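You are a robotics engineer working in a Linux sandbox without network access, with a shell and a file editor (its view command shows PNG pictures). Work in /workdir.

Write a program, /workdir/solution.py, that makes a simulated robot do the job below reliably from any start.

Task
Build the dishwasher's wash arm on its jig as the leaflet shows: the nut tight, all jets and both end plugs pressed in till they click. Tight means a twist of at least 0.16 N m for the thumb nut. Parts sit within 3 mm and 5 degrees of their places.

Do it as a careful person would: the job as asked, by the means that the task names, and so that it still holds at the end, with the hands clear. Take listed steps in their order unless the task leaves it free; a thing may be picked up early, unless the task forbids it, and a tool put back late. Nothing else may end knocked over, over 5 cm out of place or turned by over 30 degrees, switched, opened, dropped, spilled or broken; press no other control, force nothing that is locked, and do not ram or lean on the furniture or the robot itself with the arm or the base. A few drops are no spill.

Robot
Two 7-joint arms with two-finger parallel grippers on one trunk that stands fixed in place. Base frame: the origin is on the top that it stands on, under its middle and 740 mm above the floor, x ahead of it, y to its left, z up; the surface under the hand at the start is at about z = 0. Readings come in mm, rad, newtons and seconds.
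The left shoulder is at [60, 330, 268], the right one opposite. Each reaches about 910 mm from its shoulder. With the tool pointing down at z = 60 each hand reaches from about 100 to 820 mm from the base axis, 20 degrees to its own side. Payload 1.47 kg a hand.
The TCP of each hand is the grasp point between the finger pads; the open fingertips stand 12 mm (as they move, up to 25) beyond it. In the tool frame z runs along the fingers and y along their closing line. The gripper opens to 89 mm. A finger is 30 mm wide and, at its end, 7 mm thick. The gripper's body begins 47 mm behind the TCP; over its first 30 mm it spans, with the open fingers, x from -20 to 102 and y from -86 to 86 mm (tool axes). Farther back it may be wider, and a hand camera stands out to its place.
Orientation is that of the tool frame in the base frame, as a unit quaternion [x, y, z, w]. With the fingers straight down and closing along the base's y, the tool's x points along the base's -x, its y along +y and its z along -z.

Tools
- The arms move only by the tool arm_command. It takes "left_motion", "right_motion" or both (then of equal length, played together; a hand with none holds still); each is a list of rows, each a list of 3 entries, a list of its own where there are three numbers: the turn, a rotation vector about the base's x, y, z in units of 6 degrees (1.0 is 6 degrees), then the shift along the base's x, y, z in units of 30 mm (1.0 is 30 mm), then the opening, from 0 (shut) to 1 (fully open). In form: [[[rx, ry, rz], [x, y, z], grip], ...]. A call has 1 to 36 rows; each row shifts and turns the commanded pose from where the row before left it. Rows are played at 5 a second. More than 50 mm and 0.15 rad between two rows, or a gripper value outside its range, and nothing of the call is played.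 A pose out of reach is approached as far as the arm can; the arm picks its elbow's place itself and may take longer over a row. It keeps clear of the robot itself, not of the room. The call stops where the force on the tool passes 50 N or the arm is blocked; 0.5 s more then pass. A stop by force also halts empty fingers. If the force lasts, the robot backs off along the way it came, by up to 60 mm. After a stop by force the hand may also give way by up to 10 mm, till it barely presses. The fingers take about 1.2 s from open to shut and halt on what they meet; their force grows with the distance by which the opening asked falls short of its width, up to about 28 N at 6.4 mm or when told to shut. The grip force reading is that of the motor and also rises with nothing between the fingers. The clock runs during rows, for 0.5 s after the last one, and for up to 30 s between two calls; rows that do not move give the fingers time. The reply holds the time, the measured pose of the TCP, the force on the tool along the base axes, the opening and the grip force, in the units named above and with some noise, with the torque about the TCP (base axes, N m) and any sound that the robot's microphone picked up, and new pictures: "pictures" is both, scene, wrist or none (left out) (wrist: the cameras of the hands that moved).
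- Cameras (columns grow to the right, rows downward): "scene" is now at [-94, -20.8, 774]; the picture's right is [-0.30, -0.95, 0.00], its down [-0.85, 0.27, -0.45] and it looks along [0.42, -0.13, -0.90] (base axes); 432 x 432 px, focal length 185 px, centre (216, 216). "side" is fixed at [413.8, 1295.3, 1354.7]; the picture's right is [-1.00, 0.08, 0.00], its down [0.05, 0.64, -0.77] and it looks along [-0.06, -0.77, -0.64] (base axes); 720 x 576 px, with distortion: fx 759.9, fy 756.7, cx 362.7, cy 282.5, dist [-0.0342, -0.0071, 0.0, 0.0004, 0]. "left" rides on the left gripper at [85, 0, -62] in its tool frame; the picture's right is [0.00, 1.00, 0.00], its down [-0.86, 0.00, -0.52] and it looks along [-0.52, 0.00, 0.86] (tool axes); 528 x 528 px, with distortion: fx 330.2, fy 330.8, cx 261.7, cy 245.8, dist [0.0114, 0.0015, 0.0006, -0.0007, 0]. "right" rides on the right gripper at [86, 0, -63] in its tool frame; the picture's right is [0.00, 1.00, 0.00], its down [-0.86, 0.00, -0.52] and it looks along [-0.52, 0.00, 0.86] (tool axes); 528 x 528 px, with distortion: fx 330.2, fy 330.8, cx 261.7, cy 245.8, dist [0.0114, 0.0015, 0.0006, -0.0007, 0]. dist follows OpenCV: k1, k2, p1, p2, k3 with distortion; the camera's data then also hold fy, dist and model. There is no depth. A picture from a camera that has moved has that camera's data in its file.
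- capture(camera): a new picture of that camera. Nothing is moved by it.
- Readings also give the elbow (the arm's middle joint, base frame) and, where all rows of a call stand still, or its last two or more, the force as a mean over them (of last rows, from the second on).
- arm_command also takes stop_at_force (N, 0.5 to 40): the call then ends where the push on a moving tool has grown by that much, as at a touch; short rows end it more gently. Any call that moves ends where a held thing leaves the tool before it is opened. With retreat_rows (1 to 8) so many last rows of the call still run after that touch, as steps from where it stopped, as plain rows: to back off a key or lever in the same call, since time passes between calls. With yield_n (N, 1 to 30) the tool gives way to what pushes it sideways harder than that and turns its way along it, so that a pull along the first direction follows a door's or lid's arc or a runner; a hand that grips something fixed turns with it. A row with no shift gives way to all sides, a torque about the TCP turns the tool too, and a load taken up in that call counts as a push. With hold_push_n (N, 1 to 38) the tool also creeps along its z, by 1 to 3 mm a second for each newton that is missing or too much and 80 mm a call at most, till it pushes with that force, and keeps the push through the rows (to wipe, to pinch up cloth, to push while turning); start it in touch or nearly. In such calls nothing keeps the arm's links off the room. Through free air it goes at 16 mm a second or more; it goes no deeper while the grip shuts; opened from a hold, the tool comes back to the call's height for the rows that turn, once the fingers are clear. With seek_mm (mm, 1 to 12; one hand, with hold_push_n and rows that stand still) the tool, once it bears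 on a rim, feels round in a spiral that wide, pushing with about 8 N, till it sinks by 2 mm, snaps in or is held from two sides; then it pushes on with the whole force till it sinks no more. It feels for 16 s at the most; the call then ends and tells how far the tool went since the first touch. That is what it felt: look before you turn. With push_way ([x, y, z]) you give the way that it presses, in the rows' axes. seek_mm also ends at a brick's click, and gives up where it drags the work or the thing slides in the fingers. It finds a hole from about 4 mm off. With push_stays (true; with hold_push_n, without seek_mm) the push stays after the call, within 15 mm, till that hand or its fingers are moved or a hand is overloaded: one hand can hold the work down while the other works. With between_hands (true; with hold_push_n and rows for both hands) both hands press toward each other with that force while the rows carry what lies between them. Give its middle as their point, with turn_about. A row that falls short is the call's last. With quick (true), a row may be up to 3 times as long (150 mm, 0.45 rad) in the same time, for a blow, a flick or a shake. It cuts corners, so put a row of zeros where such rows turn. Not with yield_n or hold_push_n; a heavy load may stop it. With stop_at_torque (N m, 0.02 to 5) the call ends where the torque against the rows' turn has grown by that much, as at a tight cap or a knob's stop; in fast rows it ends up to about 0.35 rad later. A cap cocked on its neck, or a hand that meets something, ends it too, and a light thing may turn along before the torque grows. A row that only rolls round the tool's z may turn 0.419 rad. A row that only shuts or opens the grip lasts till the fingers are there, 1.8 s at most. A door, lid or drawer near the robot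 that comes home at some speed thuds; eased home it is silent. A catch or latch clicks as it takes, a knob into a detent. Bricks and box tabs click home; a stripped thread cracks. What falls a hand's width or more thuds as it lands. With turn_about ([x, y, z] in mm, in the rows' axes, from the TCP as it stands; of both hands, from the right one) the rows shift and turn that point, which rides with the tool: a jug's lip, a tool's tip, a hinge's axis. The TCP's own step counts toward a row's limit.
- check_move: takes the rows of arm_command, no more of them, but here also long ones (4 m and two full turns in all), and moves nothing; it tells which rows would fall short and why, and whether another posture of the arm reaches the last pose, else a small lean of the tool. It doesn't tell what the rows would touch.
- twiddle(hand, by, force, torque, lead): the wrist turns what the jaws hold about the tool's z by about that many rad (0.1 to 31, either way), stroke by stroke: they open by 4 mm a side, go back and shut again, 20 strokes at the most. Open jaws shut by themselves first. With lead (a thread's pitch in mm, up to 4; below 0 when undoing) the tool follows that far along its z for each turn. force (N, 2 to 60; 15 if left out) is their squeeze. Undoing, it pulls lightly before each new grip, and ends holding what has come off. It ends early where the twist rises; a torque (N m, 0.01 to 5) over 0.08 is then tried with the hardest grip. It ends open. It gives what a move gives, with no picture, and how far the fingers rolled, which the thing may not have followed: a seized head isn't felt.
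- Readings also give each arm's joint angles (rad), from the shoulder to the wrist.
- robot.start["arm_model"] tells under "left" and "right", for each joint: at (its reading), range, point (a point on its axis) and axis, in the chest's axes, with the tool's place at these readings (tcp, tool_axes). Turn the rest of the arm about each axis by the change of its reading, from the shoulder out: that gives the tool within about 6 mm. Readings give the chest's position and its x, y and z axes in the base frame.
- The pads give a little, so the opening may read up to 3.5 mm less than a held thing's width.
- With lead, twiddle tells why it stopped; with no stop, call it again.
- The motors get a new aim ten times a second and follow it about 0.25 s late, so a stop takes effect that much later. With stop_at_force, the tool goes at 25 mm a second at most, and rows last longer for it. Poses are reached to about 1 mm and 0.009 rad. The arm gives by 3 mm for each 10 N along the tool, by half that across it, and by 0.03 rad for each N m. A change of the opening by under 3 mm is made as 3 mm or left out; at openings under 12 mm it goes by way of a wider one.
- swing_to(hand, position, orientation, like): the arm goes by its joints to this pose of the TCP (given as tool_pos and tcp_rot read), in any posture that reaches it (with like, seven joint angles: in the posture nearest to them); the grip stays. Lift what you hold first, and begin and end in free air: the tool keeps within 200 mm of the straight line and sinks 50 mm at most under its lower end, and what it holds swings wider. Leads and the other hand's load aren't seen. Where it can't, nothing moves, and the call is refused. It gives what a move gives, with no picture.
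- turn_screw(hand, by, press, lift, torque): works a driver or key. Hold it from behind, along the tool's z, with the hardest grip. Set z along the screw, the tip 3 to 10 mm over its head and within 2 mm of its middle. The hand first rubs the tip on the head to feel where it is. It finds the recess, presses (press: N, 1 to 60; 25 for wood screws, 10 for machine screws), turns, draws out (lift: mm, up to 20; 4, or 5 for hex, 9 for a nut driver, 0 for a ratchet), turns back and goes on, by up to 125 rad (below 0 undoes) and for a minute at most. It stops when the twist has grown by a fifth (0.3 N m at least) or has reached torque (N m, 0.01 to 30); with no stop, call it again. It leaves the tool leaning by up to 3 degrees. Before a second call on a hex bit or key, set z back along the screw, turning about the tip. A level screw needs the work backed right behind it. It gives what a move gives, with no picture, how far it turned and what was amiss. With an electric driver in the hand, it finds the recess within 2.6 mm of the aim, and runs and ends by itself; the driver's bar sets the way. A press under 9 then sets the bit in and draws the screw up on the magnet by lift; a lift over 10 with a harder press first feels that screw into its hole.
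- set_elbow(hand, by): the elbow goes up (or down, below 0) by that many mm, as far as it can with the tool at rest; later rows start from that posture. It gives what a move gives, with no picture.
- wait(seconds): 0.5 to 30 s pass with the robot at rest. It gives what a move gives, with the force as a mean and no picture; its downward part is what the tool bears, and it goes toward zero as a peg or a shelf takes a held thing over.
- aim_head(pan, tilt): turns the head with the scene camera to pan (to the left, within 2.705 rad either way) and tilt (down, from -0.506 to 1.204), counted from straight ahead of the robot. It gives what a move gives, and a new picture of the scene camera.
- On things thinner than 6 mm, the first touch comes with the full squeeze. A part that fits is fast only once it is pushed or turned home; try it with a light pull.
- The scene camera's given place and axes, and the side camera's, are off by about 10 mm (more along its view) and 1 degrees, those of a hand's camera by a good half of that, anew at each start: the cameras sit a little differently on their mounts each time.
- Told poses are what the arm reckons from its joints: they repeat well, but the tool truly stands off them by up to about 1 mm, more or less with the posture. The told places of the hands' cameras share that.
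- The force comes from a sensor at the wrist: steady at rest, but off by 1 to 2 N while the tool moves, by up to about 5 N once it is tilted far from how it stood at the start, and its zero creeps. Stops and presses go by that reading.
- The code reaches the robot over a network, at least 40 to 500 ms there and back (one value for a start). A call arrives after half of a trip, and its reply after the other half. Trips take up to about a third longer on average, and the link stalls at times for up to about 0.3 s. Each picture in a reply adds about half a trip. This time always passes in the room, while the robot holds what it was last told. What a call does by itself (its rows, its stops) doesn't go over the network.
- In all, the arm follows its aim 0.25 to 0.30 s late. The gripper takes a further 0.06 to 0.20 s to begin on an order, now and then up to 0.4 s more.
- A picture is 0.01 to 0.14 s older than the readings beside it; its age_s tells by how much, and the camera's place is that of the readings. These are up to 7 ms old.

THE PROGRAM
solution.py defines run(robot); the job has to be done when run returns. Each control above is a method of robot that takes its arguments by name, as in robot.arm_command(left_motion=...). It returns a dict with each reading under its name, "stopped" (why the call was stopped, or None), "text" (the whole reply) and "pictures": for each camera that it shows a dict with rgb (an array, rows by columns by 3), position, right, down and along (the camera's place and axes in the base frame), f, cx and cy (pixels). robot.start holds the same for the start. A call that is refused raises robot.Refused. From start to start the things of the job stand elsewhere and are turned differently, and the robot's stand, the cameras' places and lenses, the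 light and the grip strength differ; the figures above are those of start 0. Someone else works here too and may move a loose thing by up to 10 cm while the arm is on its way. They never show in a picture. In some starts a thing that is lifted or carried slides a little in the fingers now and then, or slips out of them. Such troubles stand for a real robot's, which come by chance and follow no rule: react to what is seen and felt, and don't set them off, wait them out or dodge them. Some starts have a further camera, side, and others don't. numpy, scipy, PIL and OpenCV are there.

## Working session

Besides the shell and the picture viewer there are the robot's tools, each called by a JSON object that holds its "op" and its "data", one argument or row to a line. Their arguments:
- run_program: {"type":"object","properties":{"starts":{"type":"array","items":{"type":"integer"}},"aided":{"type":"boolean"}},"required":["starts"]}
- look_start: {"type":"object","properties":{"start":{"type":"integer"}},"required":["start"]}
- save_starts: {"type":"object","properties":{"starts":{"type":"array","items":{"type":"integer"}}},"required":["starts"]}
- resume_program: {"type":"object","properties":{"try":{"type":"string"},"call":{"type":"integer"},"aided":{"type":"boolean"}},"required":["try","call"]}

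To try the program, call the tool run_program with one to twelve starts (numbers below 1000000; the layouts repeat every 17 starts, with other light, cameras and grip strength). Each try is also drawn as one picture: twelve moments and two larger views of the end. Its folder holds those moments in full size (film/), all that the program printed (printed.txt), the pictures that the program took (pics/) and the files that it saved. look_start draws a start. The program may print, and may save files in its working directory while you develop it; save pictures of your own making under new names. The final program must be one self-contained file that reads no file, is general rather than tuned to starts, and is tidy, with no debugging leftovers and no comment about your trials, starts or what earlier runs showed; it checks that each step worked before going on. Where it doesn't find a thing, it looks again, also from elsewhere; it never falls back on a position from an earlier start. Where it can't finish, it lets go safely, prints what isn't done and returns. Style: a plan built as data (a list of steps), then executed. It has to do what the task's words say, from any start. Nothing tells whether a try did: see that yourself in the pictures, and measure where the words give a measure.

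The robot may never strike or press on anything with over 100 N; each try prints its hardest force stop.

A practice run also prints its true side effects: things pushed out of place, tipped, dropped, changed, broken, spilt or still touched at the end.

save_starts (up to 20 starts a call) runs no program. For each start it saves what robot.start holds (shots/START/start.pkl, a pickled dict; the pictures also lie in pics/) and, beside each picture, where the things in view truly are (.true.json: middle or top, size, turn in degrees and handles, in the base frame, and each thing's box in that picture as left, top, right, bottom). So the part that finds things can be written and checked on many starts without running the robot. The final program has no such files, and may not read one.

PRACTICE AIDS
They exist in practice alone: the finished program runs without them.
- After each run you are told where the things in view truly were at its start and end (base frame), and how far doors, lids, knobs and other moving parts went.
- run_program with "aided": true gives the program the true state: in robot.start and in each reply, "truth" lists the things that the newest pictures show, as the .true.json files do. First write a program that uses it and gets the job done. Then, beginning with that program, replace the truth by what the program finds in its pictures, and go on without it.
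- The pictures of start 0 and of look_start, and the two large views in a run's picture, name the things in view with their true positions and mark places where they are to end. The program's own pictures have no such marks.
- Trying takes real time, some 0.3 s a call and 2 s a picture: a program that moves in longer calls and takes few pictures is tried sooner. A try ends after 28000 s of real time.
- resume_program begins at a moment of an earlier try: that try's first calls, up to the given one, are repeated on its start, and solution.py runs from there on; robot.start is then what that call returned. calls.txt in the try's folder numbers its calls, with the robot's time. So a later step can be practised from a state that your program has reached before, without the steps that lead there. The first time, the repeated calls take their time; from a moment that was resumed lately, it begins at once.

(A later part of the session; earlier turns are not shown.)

View /workdir/v/a.png

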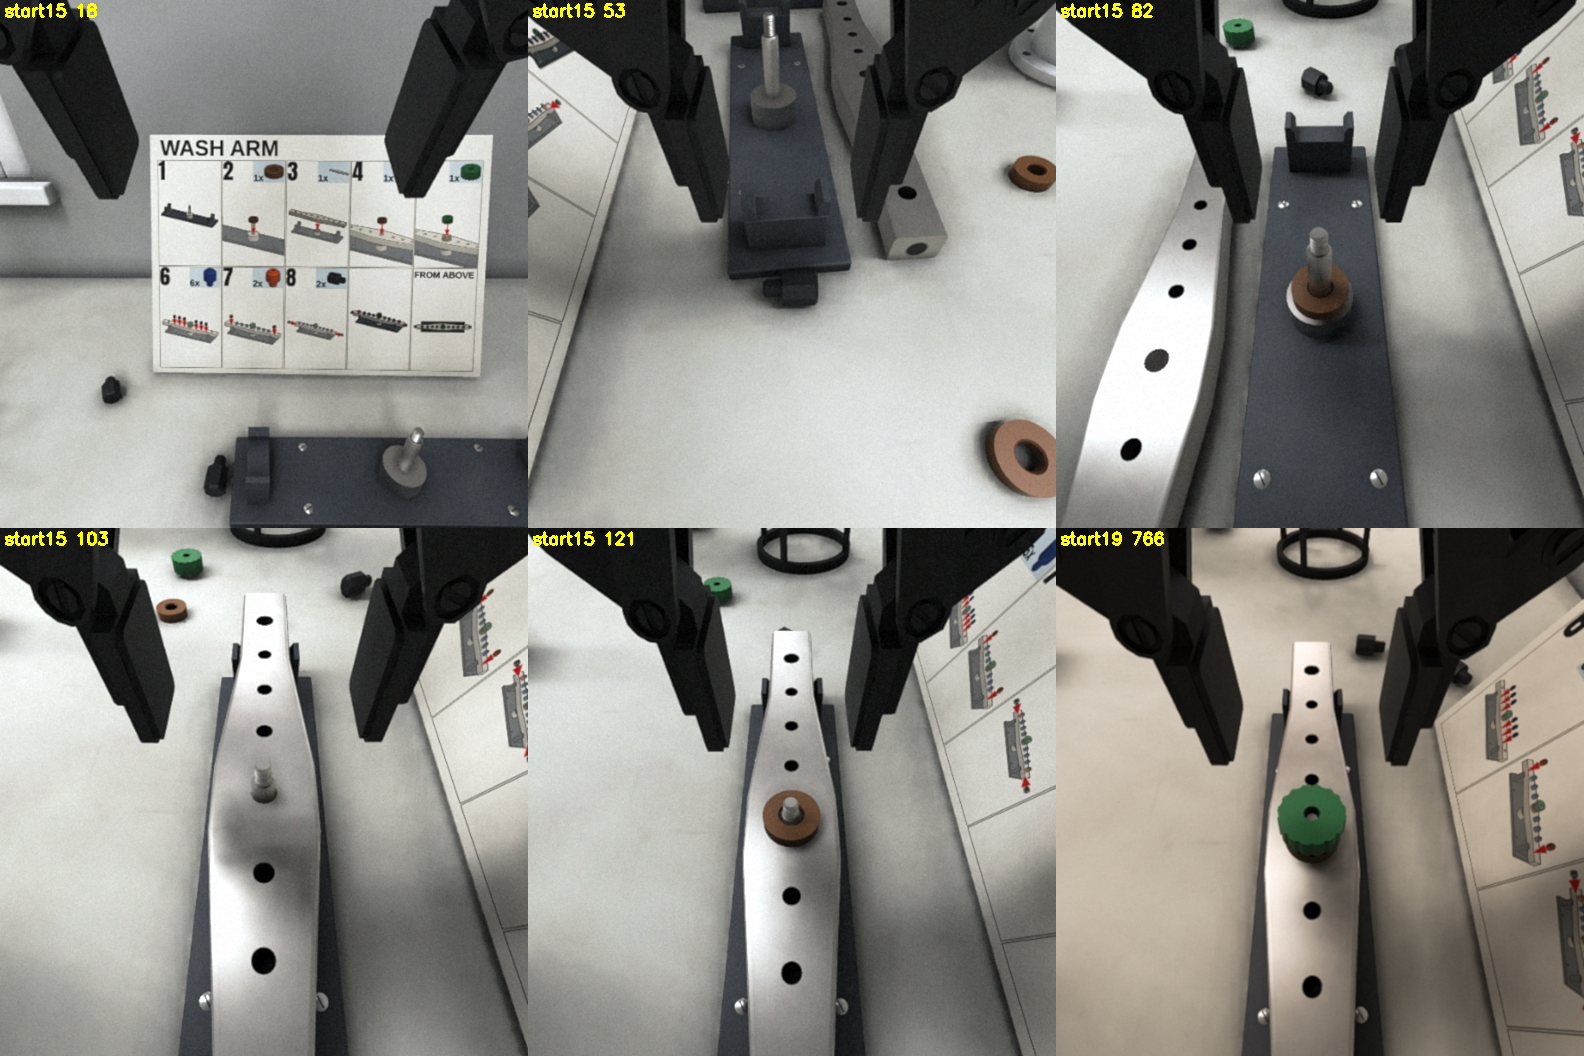

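```bash
cd /workdir && wc -l dev/*.py
```

```text
    28 dev/ba1.py
    40 dev/base0.py
    44 dev/base1.py
    50 dev/cam0.py
    23 dev/colstat.py
    67 dev/dbg.py
    23 dev/e1.py
    45 dev/e2.py
    26 dev/e3.py
    43 dev/e4.py
     8 dev/e5.py
    13 dev/e6.py
     7 dev/e7.py
    20 dev/e8.py
    18 dev/lay.py
    16 dev/o2.py
    11 dev/o3.py
    33 dev/orth.py
   279 dev/p1.py
   160 dev/p2.py
   399 dev/p3.py
   764 dev/p4.py
   220 dev/s1job.py
     3 dev/s1run.py
    19 dev/slide.py
    13 dev/t0.py
    24 dev/t1.py
    22 dev/t2.py
    20 dev/t3.py
     7 dev/t4.py
  2445 total
```

```bash
cd /workdir && cat dev/p1.py dev/p2.py
```

```text
"""Builds the dishwasher's wash arm on its jig, as the leaflet shows.

The job is the list PLAN at the end of this file. Everything is found with the two hand
cameras, which are first calibrated on the holes of the wash arm. Lengths are in mm and angles
in degrees, in the robot's base frame unless said otherwise.
"""
import itertools
from contextlib import suppress
from dataclasses import dataclass, field

import cv2
import numpy as np
from scipy.ndimage import binary_fill_holes, map_coordinates
from scipy.optimize import least_squares
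from scipy.spatial.transform import Rotation

# ------------------------------------------------------------------------------------ geometry

UP = np.array([0.0, 0.0, 1.0])
TOOL_DOWN = np.diag([-1.0, 1.0, -1.0])


def unit(v):
    return np.asarray(v, float) / np.linalg.norm(v, axis=-1, keepdims=True)


def wrap(angle):
    return (angle + 180) % 360 - 180


def bearing(v):
    return np.degrees(np.arctan2(v[1], v[0]))


def heading(angle):
    return np.array([np.cos(np.radians(angle)), np.sin(np.radians(angle)), 0.0])


def turn(rotvec):
    return Rotation.from_rotvec(np.radians(rotvec)).as_matrix()


def turn_onto(a, b):
    """The smallest rotation that takes direction a to direction b."""
    axis = np.cross(a, b)
    size = np.linalg.norm(axis)
    if size < 1e-9:
        return np.eye(3) if np.dot(a, b) > 0 else turn(180 * unit(np.cross(a, [0.6, 0.8, 0.01])))
    return turn(axis / size * np.degrees(np.arctan2(size, np.dot(a, b))))


def attitude(yaw, pitch=0.0, roll=0.0):
    """A tool orientation. At yaw 0 the camera looks along +x; pitch swings the fingers that way."""
    return Rotation.from_euler("ZYX", [yaw, -pitch, roll], degrees=True).as_matrix() @ TOOL_DOWN


def angles(R):
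    """The yaw, pitch and roll of a tool orientation."""
    return Rotation.from_matrix(R @ TOOL_DOWN).as_euler("ZYX", degrees=True) * [1, -1, 1]


class Pose:
    """A position p and a rotation matrix R. Calling it carries points out of its frame."""

    def __init__(self, p=(0, 0, 0), R=np.eye(3)):
        self.p, self.R = np.array(p, float), np.array(R, float)

    def __call__(self, points):
        return np.asarray(points, float) @ self.R.T + self.p

    def __mul__(self, other):
        return Pose(self(other.p), self.R @ other.R)

    def inverse(self):
        return Pose(-self.R.T @ self.p, self.R.T)

    def shifted(self, shift):
        return Pose(self.p + shift, self.R)

    def at_height(self, z):
        return Pose([*self.p[:2], z], self.R)

    def toward(self, other, share):
        swing = Rotation.from_matrix(other.R @ self.R.T).as_rotvec(degrees=True)
        return Pose(self.p + share * (other.p - self.p), turn(share * swing) @ self.R)

    def error_to(self, other):
        swing = Rotation.from_matrix(other.R @ self.R.T).magnitude()
        return np.linalg.norm(other.p - self.p), np.degrees(swing)

    @property
    def axis(self):
        return self.R[:, 2]


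def flat_pose(x, y, z, yaw):
    return Pose([x, y, z], turn(yaw * UP))


def disc(radius, z=0.0):
    """Points round a level circle."""
    around = np.linspace(0, 2 * np.pi, 32, endpoint=False)
    return np.column_stack([radius * np.cos(around), radius * np.sin(around), np.full(32, float(z))])


def corners(low, high):
    return np.array(list(itertools.product(*zip(low, high))), float)


def box_points(low, high, spacing):
    """Points all over the faces of a box."""
    ticks = [np.linspace(a, b, int(abs(b - a) / spacing) + 2) for a, b in zip(low, high)]
    grid = np.stack(np.meshgrid(*ticks), -1).reshape(-1, 3)
    return grid[(np.isclose(grid, low) | np.isclose(grid, high)).any(1)]


class Solid:
    """An obstacle: a box between two corners in a frame, widened in x and y by a radius."""

    def __init__(self, frame, low, high, radius=0.0):
        self.local = frame.inverse()
        self.middle, self.half = np.add(low, high) / 2, np.abs(np.subtract(high, low)) / 2
        self.radius = radius
        rim = disc(radius)[::2] if radius else np.zeros((1, 3))
        self.hull = frame(np.unique(box_points(low, high, 80), axis=0)[:, None] + rim).reshape(-1, 3)

    def distance(self, points):
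        q = np.abs(self.local(points) - self.middle) - self.half
        side = (np.linalg.norm(np.maximum(q[:, :2], 0), axis=1)
                + np.minimum(q[:, :2].max(1), 0) - self.radius)
        return (np.hypot(np.maximum(side, 0), np.maximum(q[:, 2], 0))
                + np.minimum(np.maximum(side, q[:, 2]), 0))


def post(frame, radius, bottom, top):
    return Solid(frame, (0, 0, bottom), (0, 0, top), radius)


def clearance(points, solids, enough=25.0):
    """The least distance from the points to the solids, up to `enough`."""
    middle = (points.min(0) + points.max(0)) / 2
    reach = np.linalg.norm(points - middle, axis=1).max() + enough
    near = [s for s in solids if s.distance(middle[None])[0] < reach]
    return min([enough] + [s.distance(points).min() for s in near])


# ----------------------------------------------------------------------------------- the things

@dataclass(frozen=True)
class Kind:
    """A turned part. Its frame has z along its axis and the origin on the face that bears."""
    name: str
    colour: str
    radius: float
    height: float
    top_radius: float
    taper: float = 0.0
    stem_radius: float = 0.0
    stem: float = 0.0

    def pieces(self):
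        """The corners of its convex pieces."""
        head = [(self.radius, 0), (self.radius, self.height - self.taper),
                (self.top_radius, self.height)]
        stem = [(self.stem_radius, -self.stem), (self.stem_radius, 0)]
        return [np.concatenate([disc(r, z) for r, z in profile])
                for profile in ([head, stem] if self.stem else [head])]

    @property
    def middle(self):
        return (self.height - self.stem) / 2 * UP


RING = Kind("bearing ring", "brown", 15.4, 9, 15.4)
NUT = Kind("thumb nut", "green", 17.0, 18, 17.0)
BLUE_JET = Kind("blue jet", "blue", 8.5, 16, 4.5, 4, 4.2, 10)
ORANGE_JET = Kind("orange jet", "orange", 10.5, 16, 6.5, 4, 5.8, 10)
PLUG = Kind("end plug", "black", 10.4, 21, 8.9, 1.5, 5.6, 12)
WASH_ARM = Kind("wash arm", "steel", 27, 24, 27)

# The wash arm and the jig have their long side along their y.
ARM_END = 190.0
ARM_HOLES = {0: 6.3, 42: 4.6, -42: 4.6, 77: 4.6, -77: 4.6, 112: 4.6, -112: 4.6,
             152: 6.3, -152: 6.3}
ARM_WIDTHS = ((70, 27), (110, 23), (ARM_END, 19))
PLATE_TOP, COLLAR_TOP, COLLAR_RADIUS = 10.0, 30.0, 19.0
SPINDLE_SHOULDER, SPINDLE_TOP = 71.5, 84.0
ARM_SEAT = COLLAR_TOP + RING.height
ARM_TOP = ARM_SEAT + WASH_ARM.height
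NUT_SEAT = ARM_TOP + RING.height
TRAY_TOP, TRAY_RIM = 16.0, 24.0


@dataclass(eq=False)
class Part:
    """A part that is "loose", "fitted" or "lost"; a lost one keeps the pose where it was last."""
    kind: Kind
    pose: Pose = None
    state: str = "lost"
    failed_grasps: list = field(default_factory=list)

    @property
    def middle(self):
        return self.pose(self.kind.middle)

    @property
    def lying(self):
        return abs(self.pose.axis[2]) < 0.7

    @property
    def upset(self):
        """Whether it must be turned over before it can be fitted."""
        return not self.lying if self.kind is PLUG else self.pose.axis[2] < 0.7

    def is_at(self, seat, across, along):
        x, y, z = seat.inverse()(self.pose.p)
        return np.hypot(x, y) < across and abs(z) < along and abs(self.pose.axis @ seat.axis) > 0.9

    def solids(self):
        kind = self.kind
        if kind is WASH_ARM:
            return [Solid(self.pose, (-w, -y, 0), (w, y, kind.height)) for y, w in ARM_WIDTHS]
        return [post(self.pose, kind.radius, 0, kind.height),
                post(self.pose, kind.stem_radius, -kind.stem, 0)]

    def points(self):
        """Points on its surface, in its own frame."""
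        if self.kind is WASH_ARM:
            return np.concatenate([box_points((-w, -y, 0), (w, y, self.kind.height), 12)
                                   for y, w in ARM_WIDTHS])
        return np.concatenate(self.kind.pieces())[::2]


def jig_solids(jig):
    solids = [Solid(jig, (-40, -160, 0), (40, 160, PLATE_TOP)), post(jig, COLLAR_RADIUS, 0, COLLAR_TOP),
              post(jig, 6, 0, SPINDLE_TOP)]
    for end in (-1, 1):
        solids.append(Solid(jig, (-25, 125 * end, 0), (25, 145 * end, ARM_SEAT)))
        solids += [Solid(jig, (17 * s, 125 * end, 0), (25 * s, 145 * end, 56)) for s in (-1, 1)]
    return solids


def leaflet_solids(foot):
    """The leaflet on its stand; `foot` is the middle of its lower edge, with x pointing back."""
    sheet = foot * Pose(R=turn([0, 27, 0]))
    return [Solid(sheet, (0, -215, 0), (25, 215, 300)), Solid(foot, (135, -215, 0), (200, 215, 265)),
            Solid(foot, (70, -215, 0), (200, 215, 120))]


SHOULDERS = {"left": np.array([60.0, 330.0, 0.0]), "right": np.array([60.0, -330.0, 0.0])}
ROBOT_SOLIDS = [Solid(Pose(), (-60, -29, 0), (80, 29, 102)), post(Pose(), 57, 0, 20),
                Solid(Pose(), (-150, -30, 0), (30, 30, 750)),
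                *(post(Pose(p), 66, 0, 330) for p in SHOULDERS.values())]


def fingertip(opening):
    """How far the fingertips stand beyond the TCP."""
    return np.interp(opening, [0, 18, 31, 44, 62, 89], [24.3, 25.3, 25.1, 23.8, 20.6, 12.4])


def finger_boxes(opening):
    """The corners of the boxes that make up both fingers, in the tool frame."""
    h, tip = opening / 2, fingertip(opening)
    finger = [(15, h + 7, tip - 14, tip), (15, h + 12, tip - 38, tip - 14),
              (15, h + 20, tip - 52, tip - 38), (18, h + 36, tip - 62, tip - 52),
              (20, min(h + 52, 86), tip - 95, tip - 62)]
    return [((-x, side * h, z0), (x, side * y, z1)) for x, y, z0, z1 in finger for side in (-1, 1)]


HAND_POINTS = np.concatenate([box_points(low, high, 11) for low, high in (
    ((-20, -52, -77), (37, 52, -47)), ((-38, -52, -170), (38, 52, -77)),
    ((-58, -25, -115), (-38, 25, -78)), ((70, -16, -102), (116, 16, -52)),
    ((38, -16, -125), (70, 16, -75)), ((-48, -48, -300), (48, 48, -170)))])


def gripper_points(opening):
    return np.concatenate([HAND_POINTS] + [box_points(*box, 7) for box in finger_boxes(opening)])


# --------------------------------------------------------------------------------------- motion

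FULL_OPENING = 88.8
REACH = 730.0
CAMERA, LINE_OF_SIGHT = np.array([85.0, 0.0, -62.0]), unit([-0.52, 0.0, 0.86])


class Trouble(Exception):
    """Something did not go as planned; the step may be tried again."""


def viewpoint(point, distance, yaw, pitch):
    """The tool pose from which the hand's camera looks at a point."""
    R = attitude(yaw, pitch)
    return Pose(point - R @ (CAMERA + distance * LINE_OF_SIGHT), R)


class Hand:
    """One arm with its gripper. Moves are reckoned from the measured pose and then checked."""

    def __init__(self, robot, side, readings):
        self.robot, self.side, self.readings = robot, side, readings
        self.shoulder = SHOULDERS[side]
        self.opening = FULL_OPENING
        self.mount = np.zeros(6)
        self.part = None
        self.hold = None
        self.clicked = False

    def reading(self, name):
        return np.array(self.readings[f"{self.side}_{name}"], float)

    @property
    def pose(self):
        return Pose(self.reading("tool_pos"), Rotation.from_quat(self.reading("tcp_rot")).as_matrix())

    @property
    def width(self):
        return float(self.reading("gripper_width"))

    def twist(self, pose):
        """The wrist's turn in a pose, from 0 at one end of its travel to 360 at the other."""
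        return (angles(pose.R)[0] - bearing(pose.p - self.shoulder)) % 360

    def span(self, point):
        return np.linalg.norm((point - self.shoulder)[:2])

    def order(self, control, **arguments):
        try:
            reply = getattr(self.robot, control)(**arguments)
        except self.robot.Refused as refusal:
            raise Trouble(f"the robot refused: {refusal}") from refusal
        self.readings.update(reply)
        self.clicked |= "snap" in reply["text"]
        if self.part and "left the tool" in (reply["stopped"] or ""):
            raise Trouble(f"the {self.part_with('lost').kind.name} slipped out")
        return reply

    def part_with(self, state):
        """Notes that the held part is no longer held, and returns it."""
        part, self.part = self.part, None
        part.pose, part.state = self.pose * self.hold, state
        return part

    def play(self, rows, **options):
        for first in range(0, len(rows), 36):
            reply = self.order("arm_command", **{f"{self.side}_motion": rows[first:first + 36]},
                               **options)
            if reply["stopped"]:
                break
        return reply

    def row(self, shift=(0, 0, 0), swing=(0, 0, 0)):
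        return [[float(a) / 6 for a in swing], [float(a) / 30 for a in shift],
                self.opening / FULL_OPENING]

    def rows(self, poses):
        rows = []
        for a, b in zip([self.pose] + poses, poses):
            rows.append(self.row(b.p - a.p, Rotation.from_matrix(b.R @ a.R.T).as_rotvec(degrees=True)))
        return rows

    def path(self, corners, step=45.0, unwind=True):
        """Poses through the corners. With `unwind` the wrist turns the way that its travel allows."""
        poses, here = [], self.pose
        wrist = np.degrees(self.reading("joint angles")[6]) * (1 if self.side == "left" else -1)
        twist = wrist + 180 + wrap(self.twist(here) - wrist - 180)
        for there in corners:
            change = wrap(self.twist(there) - twist)
            if unwind and not -8 < twist + change < 368:
                change = self.twist(there) - twist
            sweep = wrap(bearing(there.p - self.shoulder) - bearing(here.p - self.shoulder))
            start, end = angles(here.R), angles(there.R)
            end[0] = start[0] + change + sweep
            count = int(max(np.linalg.norm(there.p - here.p) / step,
                            np.linalg.norm(end - start) / 8)) + 1
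            poses += [Pose(here.p + (there.p - here.p) * k, attitude(*(start + (end - start) * k)))
                      for k in np.arange(1, count + 1) / count]
            here, twist = there, twist + change
        return poses

    def can_follow(self, poses):
        rows = self.rows(poses[:-1][::len(poses) // 34 + 1] + poses[-1:])
        try:
            return "fall short" not in self.robot.check_move(**{f"{self.side}_motion": rows})["text"]
        except self.robot.Refused:
            return False

    def follow(self, poses):
        reply = self.play(self.rows(poses) + [self.row()])
        if reply["stopped"]:
            raise Trouble(f"the {self.side} hand was stopped: {reply['stopped']}")

    def go(self, goal, within=2.5):
        """Moves straight to a pose in free air and corrects until it is there."""
        for _ in range(5):
            distance, swing = self.pose.error_to(goal)
            if distance <= within and swing <= 0.7 * within:
                return
            self.follow(self.path([goal if distance > 3 else self.pose.toward(goal, 0.65)], unwind=False))
        distance, swing = self.pose.error_to(goal)
        if distance > within + 2 or swing > 2.5:
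            raise Trouble(f"the {self.side} hand did not reach its goal")

    def straighten(self):
        """Brings the elbow back over the line from shoulder to hand, clear of the room."""
        joints, here = self.reading("joint angles"), self.pose
        if abs(joints[2]) > 0.3:
            wrist = np.radians(self.twist(here) - 180) * (1 if self.side == "left" else -1)
            like = [np.radians(bearing(here.p - self.shoulder)), joints[1], 0, joints[3], 0, joints[5], wrist]
            with suppress(Trouble):
                self.order("swing_to", hand=self.side, position=here.p.tolist(), like=np.array(like).tolist(),
                           orientation=Rotation.from_matrix(here.R).as_quat().tolist())

    def shift(self, shift, step=45.0, **options):
        count = int(np.linalg.norm(shift) / step) + 1
        return self.play([self.row(np.asarray(shift) / count)] * count + [self.row()], **options)

    def feel(self, shift, force=5.0, step=4.0):
        """Moves slowly until it touches. Returns whether it did."""
        return bool(self.shift(shift, step, stop_at_force=force)["stopped"])

    def seek(self, way, force, radius):
        """Feels round for a hole while it pushes along a way."""
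        self.play([self.row()] * 3, hold_push_n=force, seek_mm=radius, push_way=way.tolist())

    def jaws(self, opening):
        self.opening = float(np.clip(opening, 0, FULL_OPENING))
        self.play([self.row()] * 3)

    def look(self):
        picture = self.robot.capture(camera=self.side)["pictures"][self.side]
        return View(picture, self.pose, self.width, self.mount)

    def body(self):
        """Points on the hand and on what it holds, in the tool frame."""
        points = gripper_points(self.width if self.part else self.opening)
        return np.concatenate([points, self.hold(self.part.points())]) if self.part else points
```

```bash
cd /workdir && cat dev/p3.py
```

```text
# --------------------------------------------------------------------------------------- vision

def brush(radius):
    return cv2.getStructuringElement(cv2.MORPH_ELLIPSE, (2 * radius + 1, 2 * radius + 1))


class View:
    """A picture from a hand's camera, balanced so that the work top is white."""

    def __init__(self, picture, tool, width, mount):
        u, _, vt = np.linalg.svd(np.array([picture[k] for k in ("right", "down", "along")]).T)
        self.told, self.tool = Pose(picture["position"], u @ vt), tool
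        self.focal = np.array([picture["f"], picture.get("fy", picture["f"])])
        self.centre = np.array([picture["cx"], picture["cy"]]) - 0.5
        self.lens = np.array(picture.get("dist", np.zeros(5)), float)
        rgb = cv2.GaussianBlur(picture["rgb"].astype(np.float32), (0, 0), 0.8)
        grey = rgb.mean(2)
        low, high = np.percentile(grey, [60, 90])
        rgb /= np.median(rgb[(grey >= low) & (grey <= high)], 0)
        red, green, blue = np.moveaxis(rgb, 2, 0)
        self.light = rgb.mean(2)
        self.warmth = (red - blue) / (3 * self.light + 0.15)
        self.greenness = (green - (red + blue) / 2) / (3 * self.light + 0.15)
        self.ground = cv2.morphologyEx(self.light, cv2.MORPH_CLOSE, np.ones((71, 71), np.uint8))
        boxes = finger_boxes(width) + [((-20, -52, -70), (37, 52, -47))]
        self.gripper = [tool(corners(*box)) for box in boxes]
        self.remount(mount)

    def remount(self, mount):
        """Corrects the camera's told place by a shift and a turn in its own axes."""
        self.camera = self.told * Pose(mount[:3], turn(mount[3:6]))
        self.local = self.camera.inverse()
        self.margin = 4 if mount.any() else 16

    @property
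    def fingers(self):
        return self.paint(self.gripper, self.margin)

    def distort(self, flat):
        k1, k2, p1, p2, k3 = self.lens
        x, y = np.clip(flat[..., 0], -1.2, 1.2), np.clip(flat[..., 1], -1.2, 1.2)
        r = x * x + y * y
        radial = r * (k1 + r * (k2 + r * k3))
        return np.stack([x * radial + 2 * p1 * x * y + p2 * (r + 2 * x * x),
                         y * radial + p1 * (r + 2 * y * y) + 2 * p2 * x * y], -1)

    def project(self, points):
        q = self.local(points)
        flat = q[..., :2] / np.maximum(q[..., 2:], 5)
        return (flat + self.distort(flat)) * self.focal + self.centre

    def on_level(self, pixels, z):
        """Where the rays through the pixels meet a level plane."""
        flat = seen = (np.asarray(pixels, float) - self.centre) / self.focal
        for _ in range(4):
            flat = seen - self.distort(flat)
        ray = np.concatenate([flat, np.ones_like(flat[..., :1])], -1) @ self.camera.R.T
        return self.camera.p + ray * (z - self.camera.p[2]) / np.minimum(ray[..., 2:], -0.05)

    def area(self, pixels, middle, z):
        """The area that a patch of pixels covers on a level plane."""
        spot, right, down = self.on_level(middle + [[0, 0], [1, 0], [0, 1]], z)
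        return pixels.sum() * np.linalg.norm(np.cross(right - spot, down - spot))

    def paint(self, pieces, grow=0):
        """The pixels that convex pieces cover."""
        mask = np.zeros(self.light.shape, np.uint8)
        for piece in pieces:
            ahead = piece[self.local(piece)[:, 2] > 5]
            if len(ahead):
                hull = cv2.convexHull(np.round(self.project(ahead) * 4).astype(np.int32))
                cv2.fillConvexPoly(mask, hull, 1, shift=2)
        return cv2.dilate(mask, brush(grow)) > 0

    def shows(self, pixels, hidden):
        """Which of the pixels lie in the picture and are not hidden."""
        limit = np.array(hidden.shape[::-1]) - 4
        column, row = np.clip(np.round(pixels), 0, limit).astype(int).T
        return ((pixels > 3) & (pixels < limit)).all(-1) & ~hidden[row, column]

    def evidence(self, colour):
        """An image that is positive on things of this colour."""
        if colour == "black":
            coloured = np.maximum(np.abs(self.warmth) - 0.075, self.greenness - 0.065)
            return 0.41 - self.light / np.maximum(self.ground, 0.7) - 20 * np.maximum(coloured, 0)
        return {"blue": np.minimum(-self.warmth - 0.135, 0.2 - 4 * self.greenness),
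                "orange": self.warmth - 0.2, "brown": self.warmth - 0.075,
                "green": self.greenness - 0.065}[colour]


def blobs(mask, smallest):
    """The box (left, top, width, height), middle and pixels of each patch in a mask."""
    _, labels, stats, middles = cv2.connectedComponentsWithStats(mask.astype(np.uint8))
    return [(stats[k, :4], middles[k], labels == k)
            for k in range(1, len(stats)) if stats[k, 4] >= smallest]


def outline(view, pieces, pose):
    """Points of a model that lie on its outline in a view, with the outward normals there."""
    flats = [view.project(pose(piece)).astype(np.float32) for piece in pieces]
    hulls = [cv2.convexHull(flat, returnPoints=False)[:, 0] for flat in flats]
    anchors, normals = [], []
    for piece, flat, hull in zip(pieces, flats, hulls):
        others = [f[h] for f, h in zip(flats, hulls) if f is not flat]
        for a, b in zip(hull, np.roll(hull, -1)):
            edge = flat[b] - flat[a]
            normal = np.array([edge[1], -edge[0]]) / (np.linalg.norm(edge) + 1e-6)
            normal *= np.sign(normal @ (flat[a] - flat.mean(0)))
            count = min(int(np.linalg.norm(edge) / 3) + 1, 30)
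            for k in (np.arange(count) + 0.5) / count:
                pixel = tuple(map(float, flat[a] + k * edge))
                if all(cv2.pointPolygonTest(other, pixel, True) < -1.5 for other in others):
                    anchors.append(piece[a] + k * (piece[b] - piece[a]))
                    normals.append(normal)
    return np.reshape(anchors, (-1, 3)), np.reshape(normals, (-1, 2))


def steepest_fall(image, pixels, normals, reach):
    """Along each normal, the nearby point where the image falls most steeply."""
    steps = np.arange(-reach - 1, reach + 1.01, 0.25)
    line = pixels[:, None] + steps[None, :, None] * normals[:, None]
    values = map_coordinates(image, [line[..., 1], line[..., 0]], order=1, mode="nearest")
    fall = values[:, :-8] - values[:, 8:]
    peak = np.maximum(fall - 0.7 * fall.max(1, keepdims=True), 0) + 1e-9
    peak *= np.abs(np.arange(fall.shape[1]) - fall.argmax(1)[:, None]) <= 5
    return pixels + normals * (peak @ steps[4:-4] / peak.sum(1))[:, None]


def fit_outline(sights, pieces, pose_of, start, reaches=(4, 2, 2), spread=30.0):
    """Fits a model to the edges in some views.

    Each sight is a view, an image that is high inside the model, and the pixels to ignore.
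    `pose_of` gives the model's pose for some values, which begin at `start` and are expected
    within `spread` of zero. Returns the values and the share of the outline that agrees.
    """
    values, agreement = np.array(start, float), 0.0
    for reach in reaches:
        marks, total = [], 0
        for view, image, hidden in sights:
            anchors, normals = outline(view, pieces, pose_of(values))
            pixels = view.project(pose_of(values)(anchors))
            seen = view.shows(pixels + 2 * normals, hidden) & view.shows(pixels - 2 * normals, hidden)
            total += len(anchors)
            if seen.sum() >= 6:
                marks.append((view, anchors[seen], normals[seen],
                              steepest_fall(image, pixels[seen], normals[seen], reach)))
        if not marks:
            return values, 0.0

        def misfit(x):
            pose, blur = pose_of(x[:-1]), x[-1]
            return np.concatenate([((view.project(pose(anchors)) - edges) * normals).sum(1) + blur
                                   for view, anchors, normals, edges in marks] + [x[:-1] / spread, x[-1:]])

        result = least_squares(misfit, [*values, 0], loss="cauchy", f_scale=0.8, max_nfev=25)
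        values = result.x[:-1]
        agreement = (np.abs(result.fun[:-len(result.x)]) < 1.0).sum() / total
    return values, agreement


def sight_hole(view, pose, radius, hidden, reaches=(3, 2)):
    """The true middle of a dark hole that is expected in the xy plane of a pose, or None."""
    values, agreement = fit_outline([(view, -view.light, hidden)], [disc(radius)],
                                    lambda x: pose * Pose([*x, 0]), [0, 0], reaches)
    return pose([*values, 0]) if agreement > 0.7 else None


# The wash arm is known by its row of holes.

def hole_pose(arm, y):
    return arm * Pose([0, y, WASH_ARM.height])


def find_wash_arm(view, level, near=None):
    """Looks for the wash arm lying at a level. Returns its pose and the pixel of each hole seen."""
    top, spots = level + WASH_ARM.height, []
    for (_, _, width, height), middle, pixels in blobs((view.light < 0.55 * view.ground) & ~view.fingers, 15):
        if 35 < view.area(pixels, middle, top) < 190 and pixels.sum() > 0.55 * width * height:
            spots.append(view.on_level(middle, top))
    spots, rows = np.reshape(spots, (-1, 3)), np.array(sorted(ARM_HOLES))
    best, best_score = None, 3.4 if near else 6.0
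    for a, b in itertools.combinations(spots, 2):
        a, b = (a, b) if a[1] < b[1] else (b, a)
        length = np.linalg.norm(b - a)
        for first, last in itertools.combinations(rows, 2):
            if last - first < 100 or abs(length / (last - first) - 1) > 0.06:
                continue
            holes = a + (rows[:, None] - first) * (b - a) / (last - first)
            if near and np.linalg.norm((holes[4] - near.p)[:2]) > 20:
                continue
            gaps = np.linalg.norm(holes[:, None] - spots, axis=2)
            score = np.maximum(1 - (gaps.min(1) / 4) ** 2, 0).sum() - abs(length / (last - first) - 1)
            if score > best_score:
                best, best_score = (flat_pose(*holes[4, :2], level, bearing(b - a) - 90), gaps), score
    if best is None:
        return None, {}
    pose, gaps = best
    if near and pose.R[:, 1] @ near.R[:, 1] < 0:
        pose, gaps = pose * Pose(R=turn(180 * UP)), gaps[::-1]
    seen = {}
    for y, gap in zip(rows, gaps):
        if gap.min() < 4:
            middle = sight_hole(view, Pose(spots[gap.argmin()]), ARM_HOLES[y], view.fingers)
            if middle is not None:
                seen[y] = view.project(middle)
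    return (pose, seen) if len(seen) >= 3 else (None, {})


def adjust(sightings, arm, mount, free_mount):
    """Fits the wash arm's pose, and the camera's mount if it is free, to the holes seen.

    Returns the pose, the mount and the typical misfit in pixels.
    """
    def unpack(x):
        return (flat_pose(*(arm.p + x[:3]), bearing(arm.R[:, 0]) + x[3]),
                x[4:] if free_mount else mount)

    def misfit(x):
        pose, mounted = unpack(x)
        parts = [x[2:3] * (1.5 if free_mount else 20), x[4:7] / 30, x[7:] / 3]
        for view, seen in sightings:
            view.remount(mounted)
            holes = pose([[0, y, WASH_ARM.height] for y in seen])
            parts.append((view.project(holes) - list(seen.values())).ravel())
        return np.concatenate(parts)

    start = np.concatenate([np.zeros(4), mount if free_mount else []])
    best = least_squares(misfit, start, loss="soft_l1", f_scale=0.5).x
    return *unpack(best), np.percentile(np.abs(misfit(best)), 75)


# The jig is a dark plate with a bright collar in its middle.

JIG_PIECES = [corners((-40, -160, 0), (40, 160, PLATE_TOP))] + [
    corners((-25, 125 * end, 0), (25, 145 * end, 56)) for end in (-1, 1)]
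SPINDLE_PIECES = [np.concatenate([disc(radius, bottom), disc(radius, top)]) for radius, bottom, top
                  in ((COLLAR_RADIUS, COLLAR_TOP - 0.5, COLLAR_TOP), (7, COLLAR_TOP, SPINDLE_TOP))]


def find_jig(views, around):
    """The jig's pose from several views of the place around a point, or None."""
    step, ticks = 2.0, np.arange(-400, 401, 2.0)
    grid = np.stack(np.meshgrid(around[0] + ticks, around[1] + ticks, [PLATE_TOP]), -1)[:, :, 0]
    votes, count = np.zeros(grid.shape[:2], np.float32), np.zeros(grid.shape[:2], np.float32)
    for view in views:
        pixels = view.project(grid.reshape(-1, 3))
        seen = view.shows(pixels, view.fingers).reshape(votes.shape)
        light = map_coordinates(view.light, pixels.T[::-1], order=0).reshape(votes.shape)
        votes += seen * np.where(light < 0.42, 1, -1)
        count += seen
    votes /= np.maximum(count, 1)
    offsets = np.stack(np.meshgrid(*[np.arange(-180, 181, step)] * 2, [0]), -1)[:, :, 0]
    found = []
    for yaw in range(-90, 90, 3):
        x, y, _ = np.abs(np.moveaxis(offsets @ turn(yaw * UP), 2, 0))
        plate = (x < 40) & (y < 160) & (np.hypot(x, y) > 28)
        pattern = (plate / plate.sum() - ((x < 54) & (y < 174) & ((x > 44) | (y > 164))) / 5000)
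        _, score, _, (column, row) = cv2.minMaxLoc(cv2.filter2D(votes, -1, pattern.astype(np.float32)))
        found.append((score, flat_pose(*grid[row, column, :2], 0, yaw)))
    score, jig = max(found, key=lambda pair: pair[0])
    if score < 0.9:
        return None
    moved, _ = fit_outline([(view, -view.light, view.fingers) for view in views], JIG_PIECES[:1],
                           lambda x: jig * flat_pose(x[0], x[1], 0, x[2]), [0, 0, 0], (8, 4, 2))
    jig = jig * flat_pose(moved[0], moved[1], 0, moved[2])
    sights = [(view, view.light, view.fingers | view.paint([jig(SPINDLE_PIECES[1])], 1)) for view in views]
    moved, agreement = fit_outline(sights, SPINDLE_PIECES[:1], lambda x: jig * Pose(x), [0, 0, 0])
    return jig * Pose(moved) if agreement > 0.3 else None


# The leaflet is known by its pictures of a blue and an orange jet, which stand side by side.

ICON_HEIGHT, ICON_GAP = 116.0, 79.5
BLUE_ICON = np.array([59.0, 135.0, 0.0])


def find_leaflet(views):
    """The pose of the middle of the leaflet's lower edge, or None."""
    icons, found = {"blue": [], "orange": []}, []
    for view, colour in itertools.product(views, icons):
        rim = np.pad(view.fingers[2:-2, 2:-2], 2, constant_values=True)
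        for (_, _, width, height), middle, pixels in blobs(view.evidence(colour) > 0.03, 60):
            if (pixels.sum() > 0.55 * width * height and not (pixels & rim).any()
                    and 130 < view.area(pixels, middle, ICON_HEIGHT) < 420):
                icons[colour].append(view.on_level(middle, ICON_HEIGHT))
    for blue, orange in itertools.product(*icons.values()):
        yaw = wrap(bearing(blue - orange) - 90)
        if abs(np.linalg.norm(blue - orange) - ICON_GAP) < 5 and abs(yaw) < 35:
            found.append([*(blue - turn(yaw * UP) @ BLUE_ICON)[:2], 0, yaw])
    return flat_pose(*np.median(found, 0)) if found else None


# Small parts are known by their colour and outline.

def resting_poses(kind, level):
    """The ways in which a part can rest at a level, each with a handicap if it is unusual."""
    in_hole = level in (TRAY_TOP, ARM_TOP)
    yield Pose((level + (0 if in_hole else kind.stem)) * UP), 0.08 if kind is PLUG else 0.0
    if kind.stem:
        yield Pose((level + kind.height) * UP, turn([180, 0, 0])), 0.08
    for yaw in range(0, 360 if kind.stem else 180, 15):
        yield (Pose((level + kind.radius) * UP, turn_onto(UP, heading(yaw))),
               0.0 if kind is PLUG else 0.08)


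def pieces_in_sight(kind, pose):
    """The pieces of a part, without the stem if that is down a hole."""
    return kind.pieces()[:1] if pose.axis[2] > 0.9 and pose.p[2] > kind.stem + 3 else kind.pieces()


class Scan:
    """The pixels of a view that have the colour of one kind of part.

    What lies on the `ignored` solids does not count; the `screens` may hide a part.
    """

    def __init__(self, view, kind, ignored, screens):
        self.view, self.kind, self.image = view, kind, view.evidence(kind.colour)
        blind = view.fingers | view.paint([s.hull for s in ignored], 2)
        mask = cv2.morphologyEx(((self.image > 0) & ~blind).astype(np.uint8), cv2.MORPH_OPEN, brush(1))
        self.mask = binary_fill_holes(mask) & ~blind
        self.hidden = blind | (view.paint([s.hull for s in screens], 2) & ~self.mask)

    def silhouette(self, pose, grow=0):
        return self.view.paint([pose(piece) for piece in pieces_in_sight(self.kind, pose)], grow)

    def size(self, point):
        """The part's radius in pixels, were it at a point."""
        return self.view.focal[0] * self.kind.radius / max(self.view.local(point)[2], 20)

    def match(self, pose):
        """How well the pixels agree with a part in a pose, and the share of it that can be seen."""
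        middle = pose(self.kind.middle)
        pixel, size = self.view.project(middle), self.size(middle)
        if (pixel < size).any() or (pixel > np.array(self.mask.shape[::-1]) - size).any():
            return 0.0, 0.0
        model = self.silhouette(pose)
        shown = model & ~self.hidden
        around = cv2.circle(np.zeros(model.shape, np.uint8), tuple(map(int, pixel)), int(2.8 * size), 1, -1)
        either = shown | (self.mask & (around > 0))
        return (np.count_nonzero(shown & self.mask) / (np.count_nonzero(either) + 1),
                np.count_nonzero(shown) / (np.count_nonzero(model) + 1))

    def guesses(self, levels):
        """For each patch of a fitting size, the resting poses that cover it best."""
        for (left, top, width, height), middle, pixels in blobs(self.mask, 50):
            size = self.size(self.view.on_level(middle, 10))
            too_warm = self.kind is RING and np.median(self.view.warmth[pixels]) > 0.3
            cut_off = pixels[[0, -1]].any() or pixels[:, [0, -1]].any()
            if too_warm or cut_off or not 1 < max(width, height) / size < 7:
                continue
            margin, play = int(3 * size) + 4, int(size) + 1
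            window = np.s_[max(top - margin, 0):top + height + margin,
                           max(left - margin, 0):left + width + margin]
            votes = np.pad(np.where(pixels, 1, np.where(self.hidden, 0, -1))[window], play)
            trials = []
            for level in levels(lambda z: self.view.on_level(middle, z)):
                for pose, handicap in resting_poses(self.kind, level):
                    centre = pose(self.kind.middle)
                    start = self.view.on_level(middle, centre[2])
                    model = self.silhouette(pose.shifted(start - centre))[window]
                    scores = cv2.matchTemplate(np.float32(votes), np.float32(model), cv2.TM_CCORR)
                    best = middle + cv2.minMaxLoc(scores)[3] - play
                    trials.append((pose.shifted(self.view.on_level(best, centre[2]) - centre), handicap))
            yield from sorted(trials, key=lambda trial: trial[1] - self.match(trial[0])[0])[:3]


def joint_match(scans, pose):
    matches, shares = np.array([scan.match(pose) for scan in scans]).T
    return matches @ shares ** 2 / max(shares @ shares, 0.4)


def find_parts(scans, levels, expected=()):
    """The parts that the scans agree on, as (match, pose), the best match first.

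    `levels` tells the surfaces along a line of sight. Poses that are `expected` are preferred.
    """
    kind, found = scans[0].kind, []
    guesses = [(pose, -0.04) for pose in expected] + [g for scan in scans for g in scan.guesses(levels)]
    while guesses:
        rated = sorted(((joint_match(scans, pose) - handicap, pose, handicap) for pose, handicap in guesses),
                       key=lambda rating: -rating[0])
        score, rough, _ = rated[0]
        if score < 0.5:
            break

        def pose_of(x):
            return Pose(rough.p + [x[0], x[1], 0], turn(x[2] * (abs(rough.axis[2]) < 0.7) * UP) @ rough.R)

        sights = [(scan.view, scan.image, scan.hidden) for scan in scans if scan.match(rough)[1] > 0.3]
        pose = pose_of(fit_outline(sights, pieces_in_sight(kind, rough), pose_of, [0, 0, 0], (4, 2, 2))[0])
        found.append((joint_match(scans, pose), pose))
        for scan in scans:
            explained = scan.silhouette(pose, 3)
            scan.hidden, scan.mask = scan.hidden | explained, scan.mask & ~explained
        guesses = [(pose, handicap) for score, pose, handicap in rated[1:] if score > 0.3]
    return sorted(found, key=lambda pair: -pair[0])
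```

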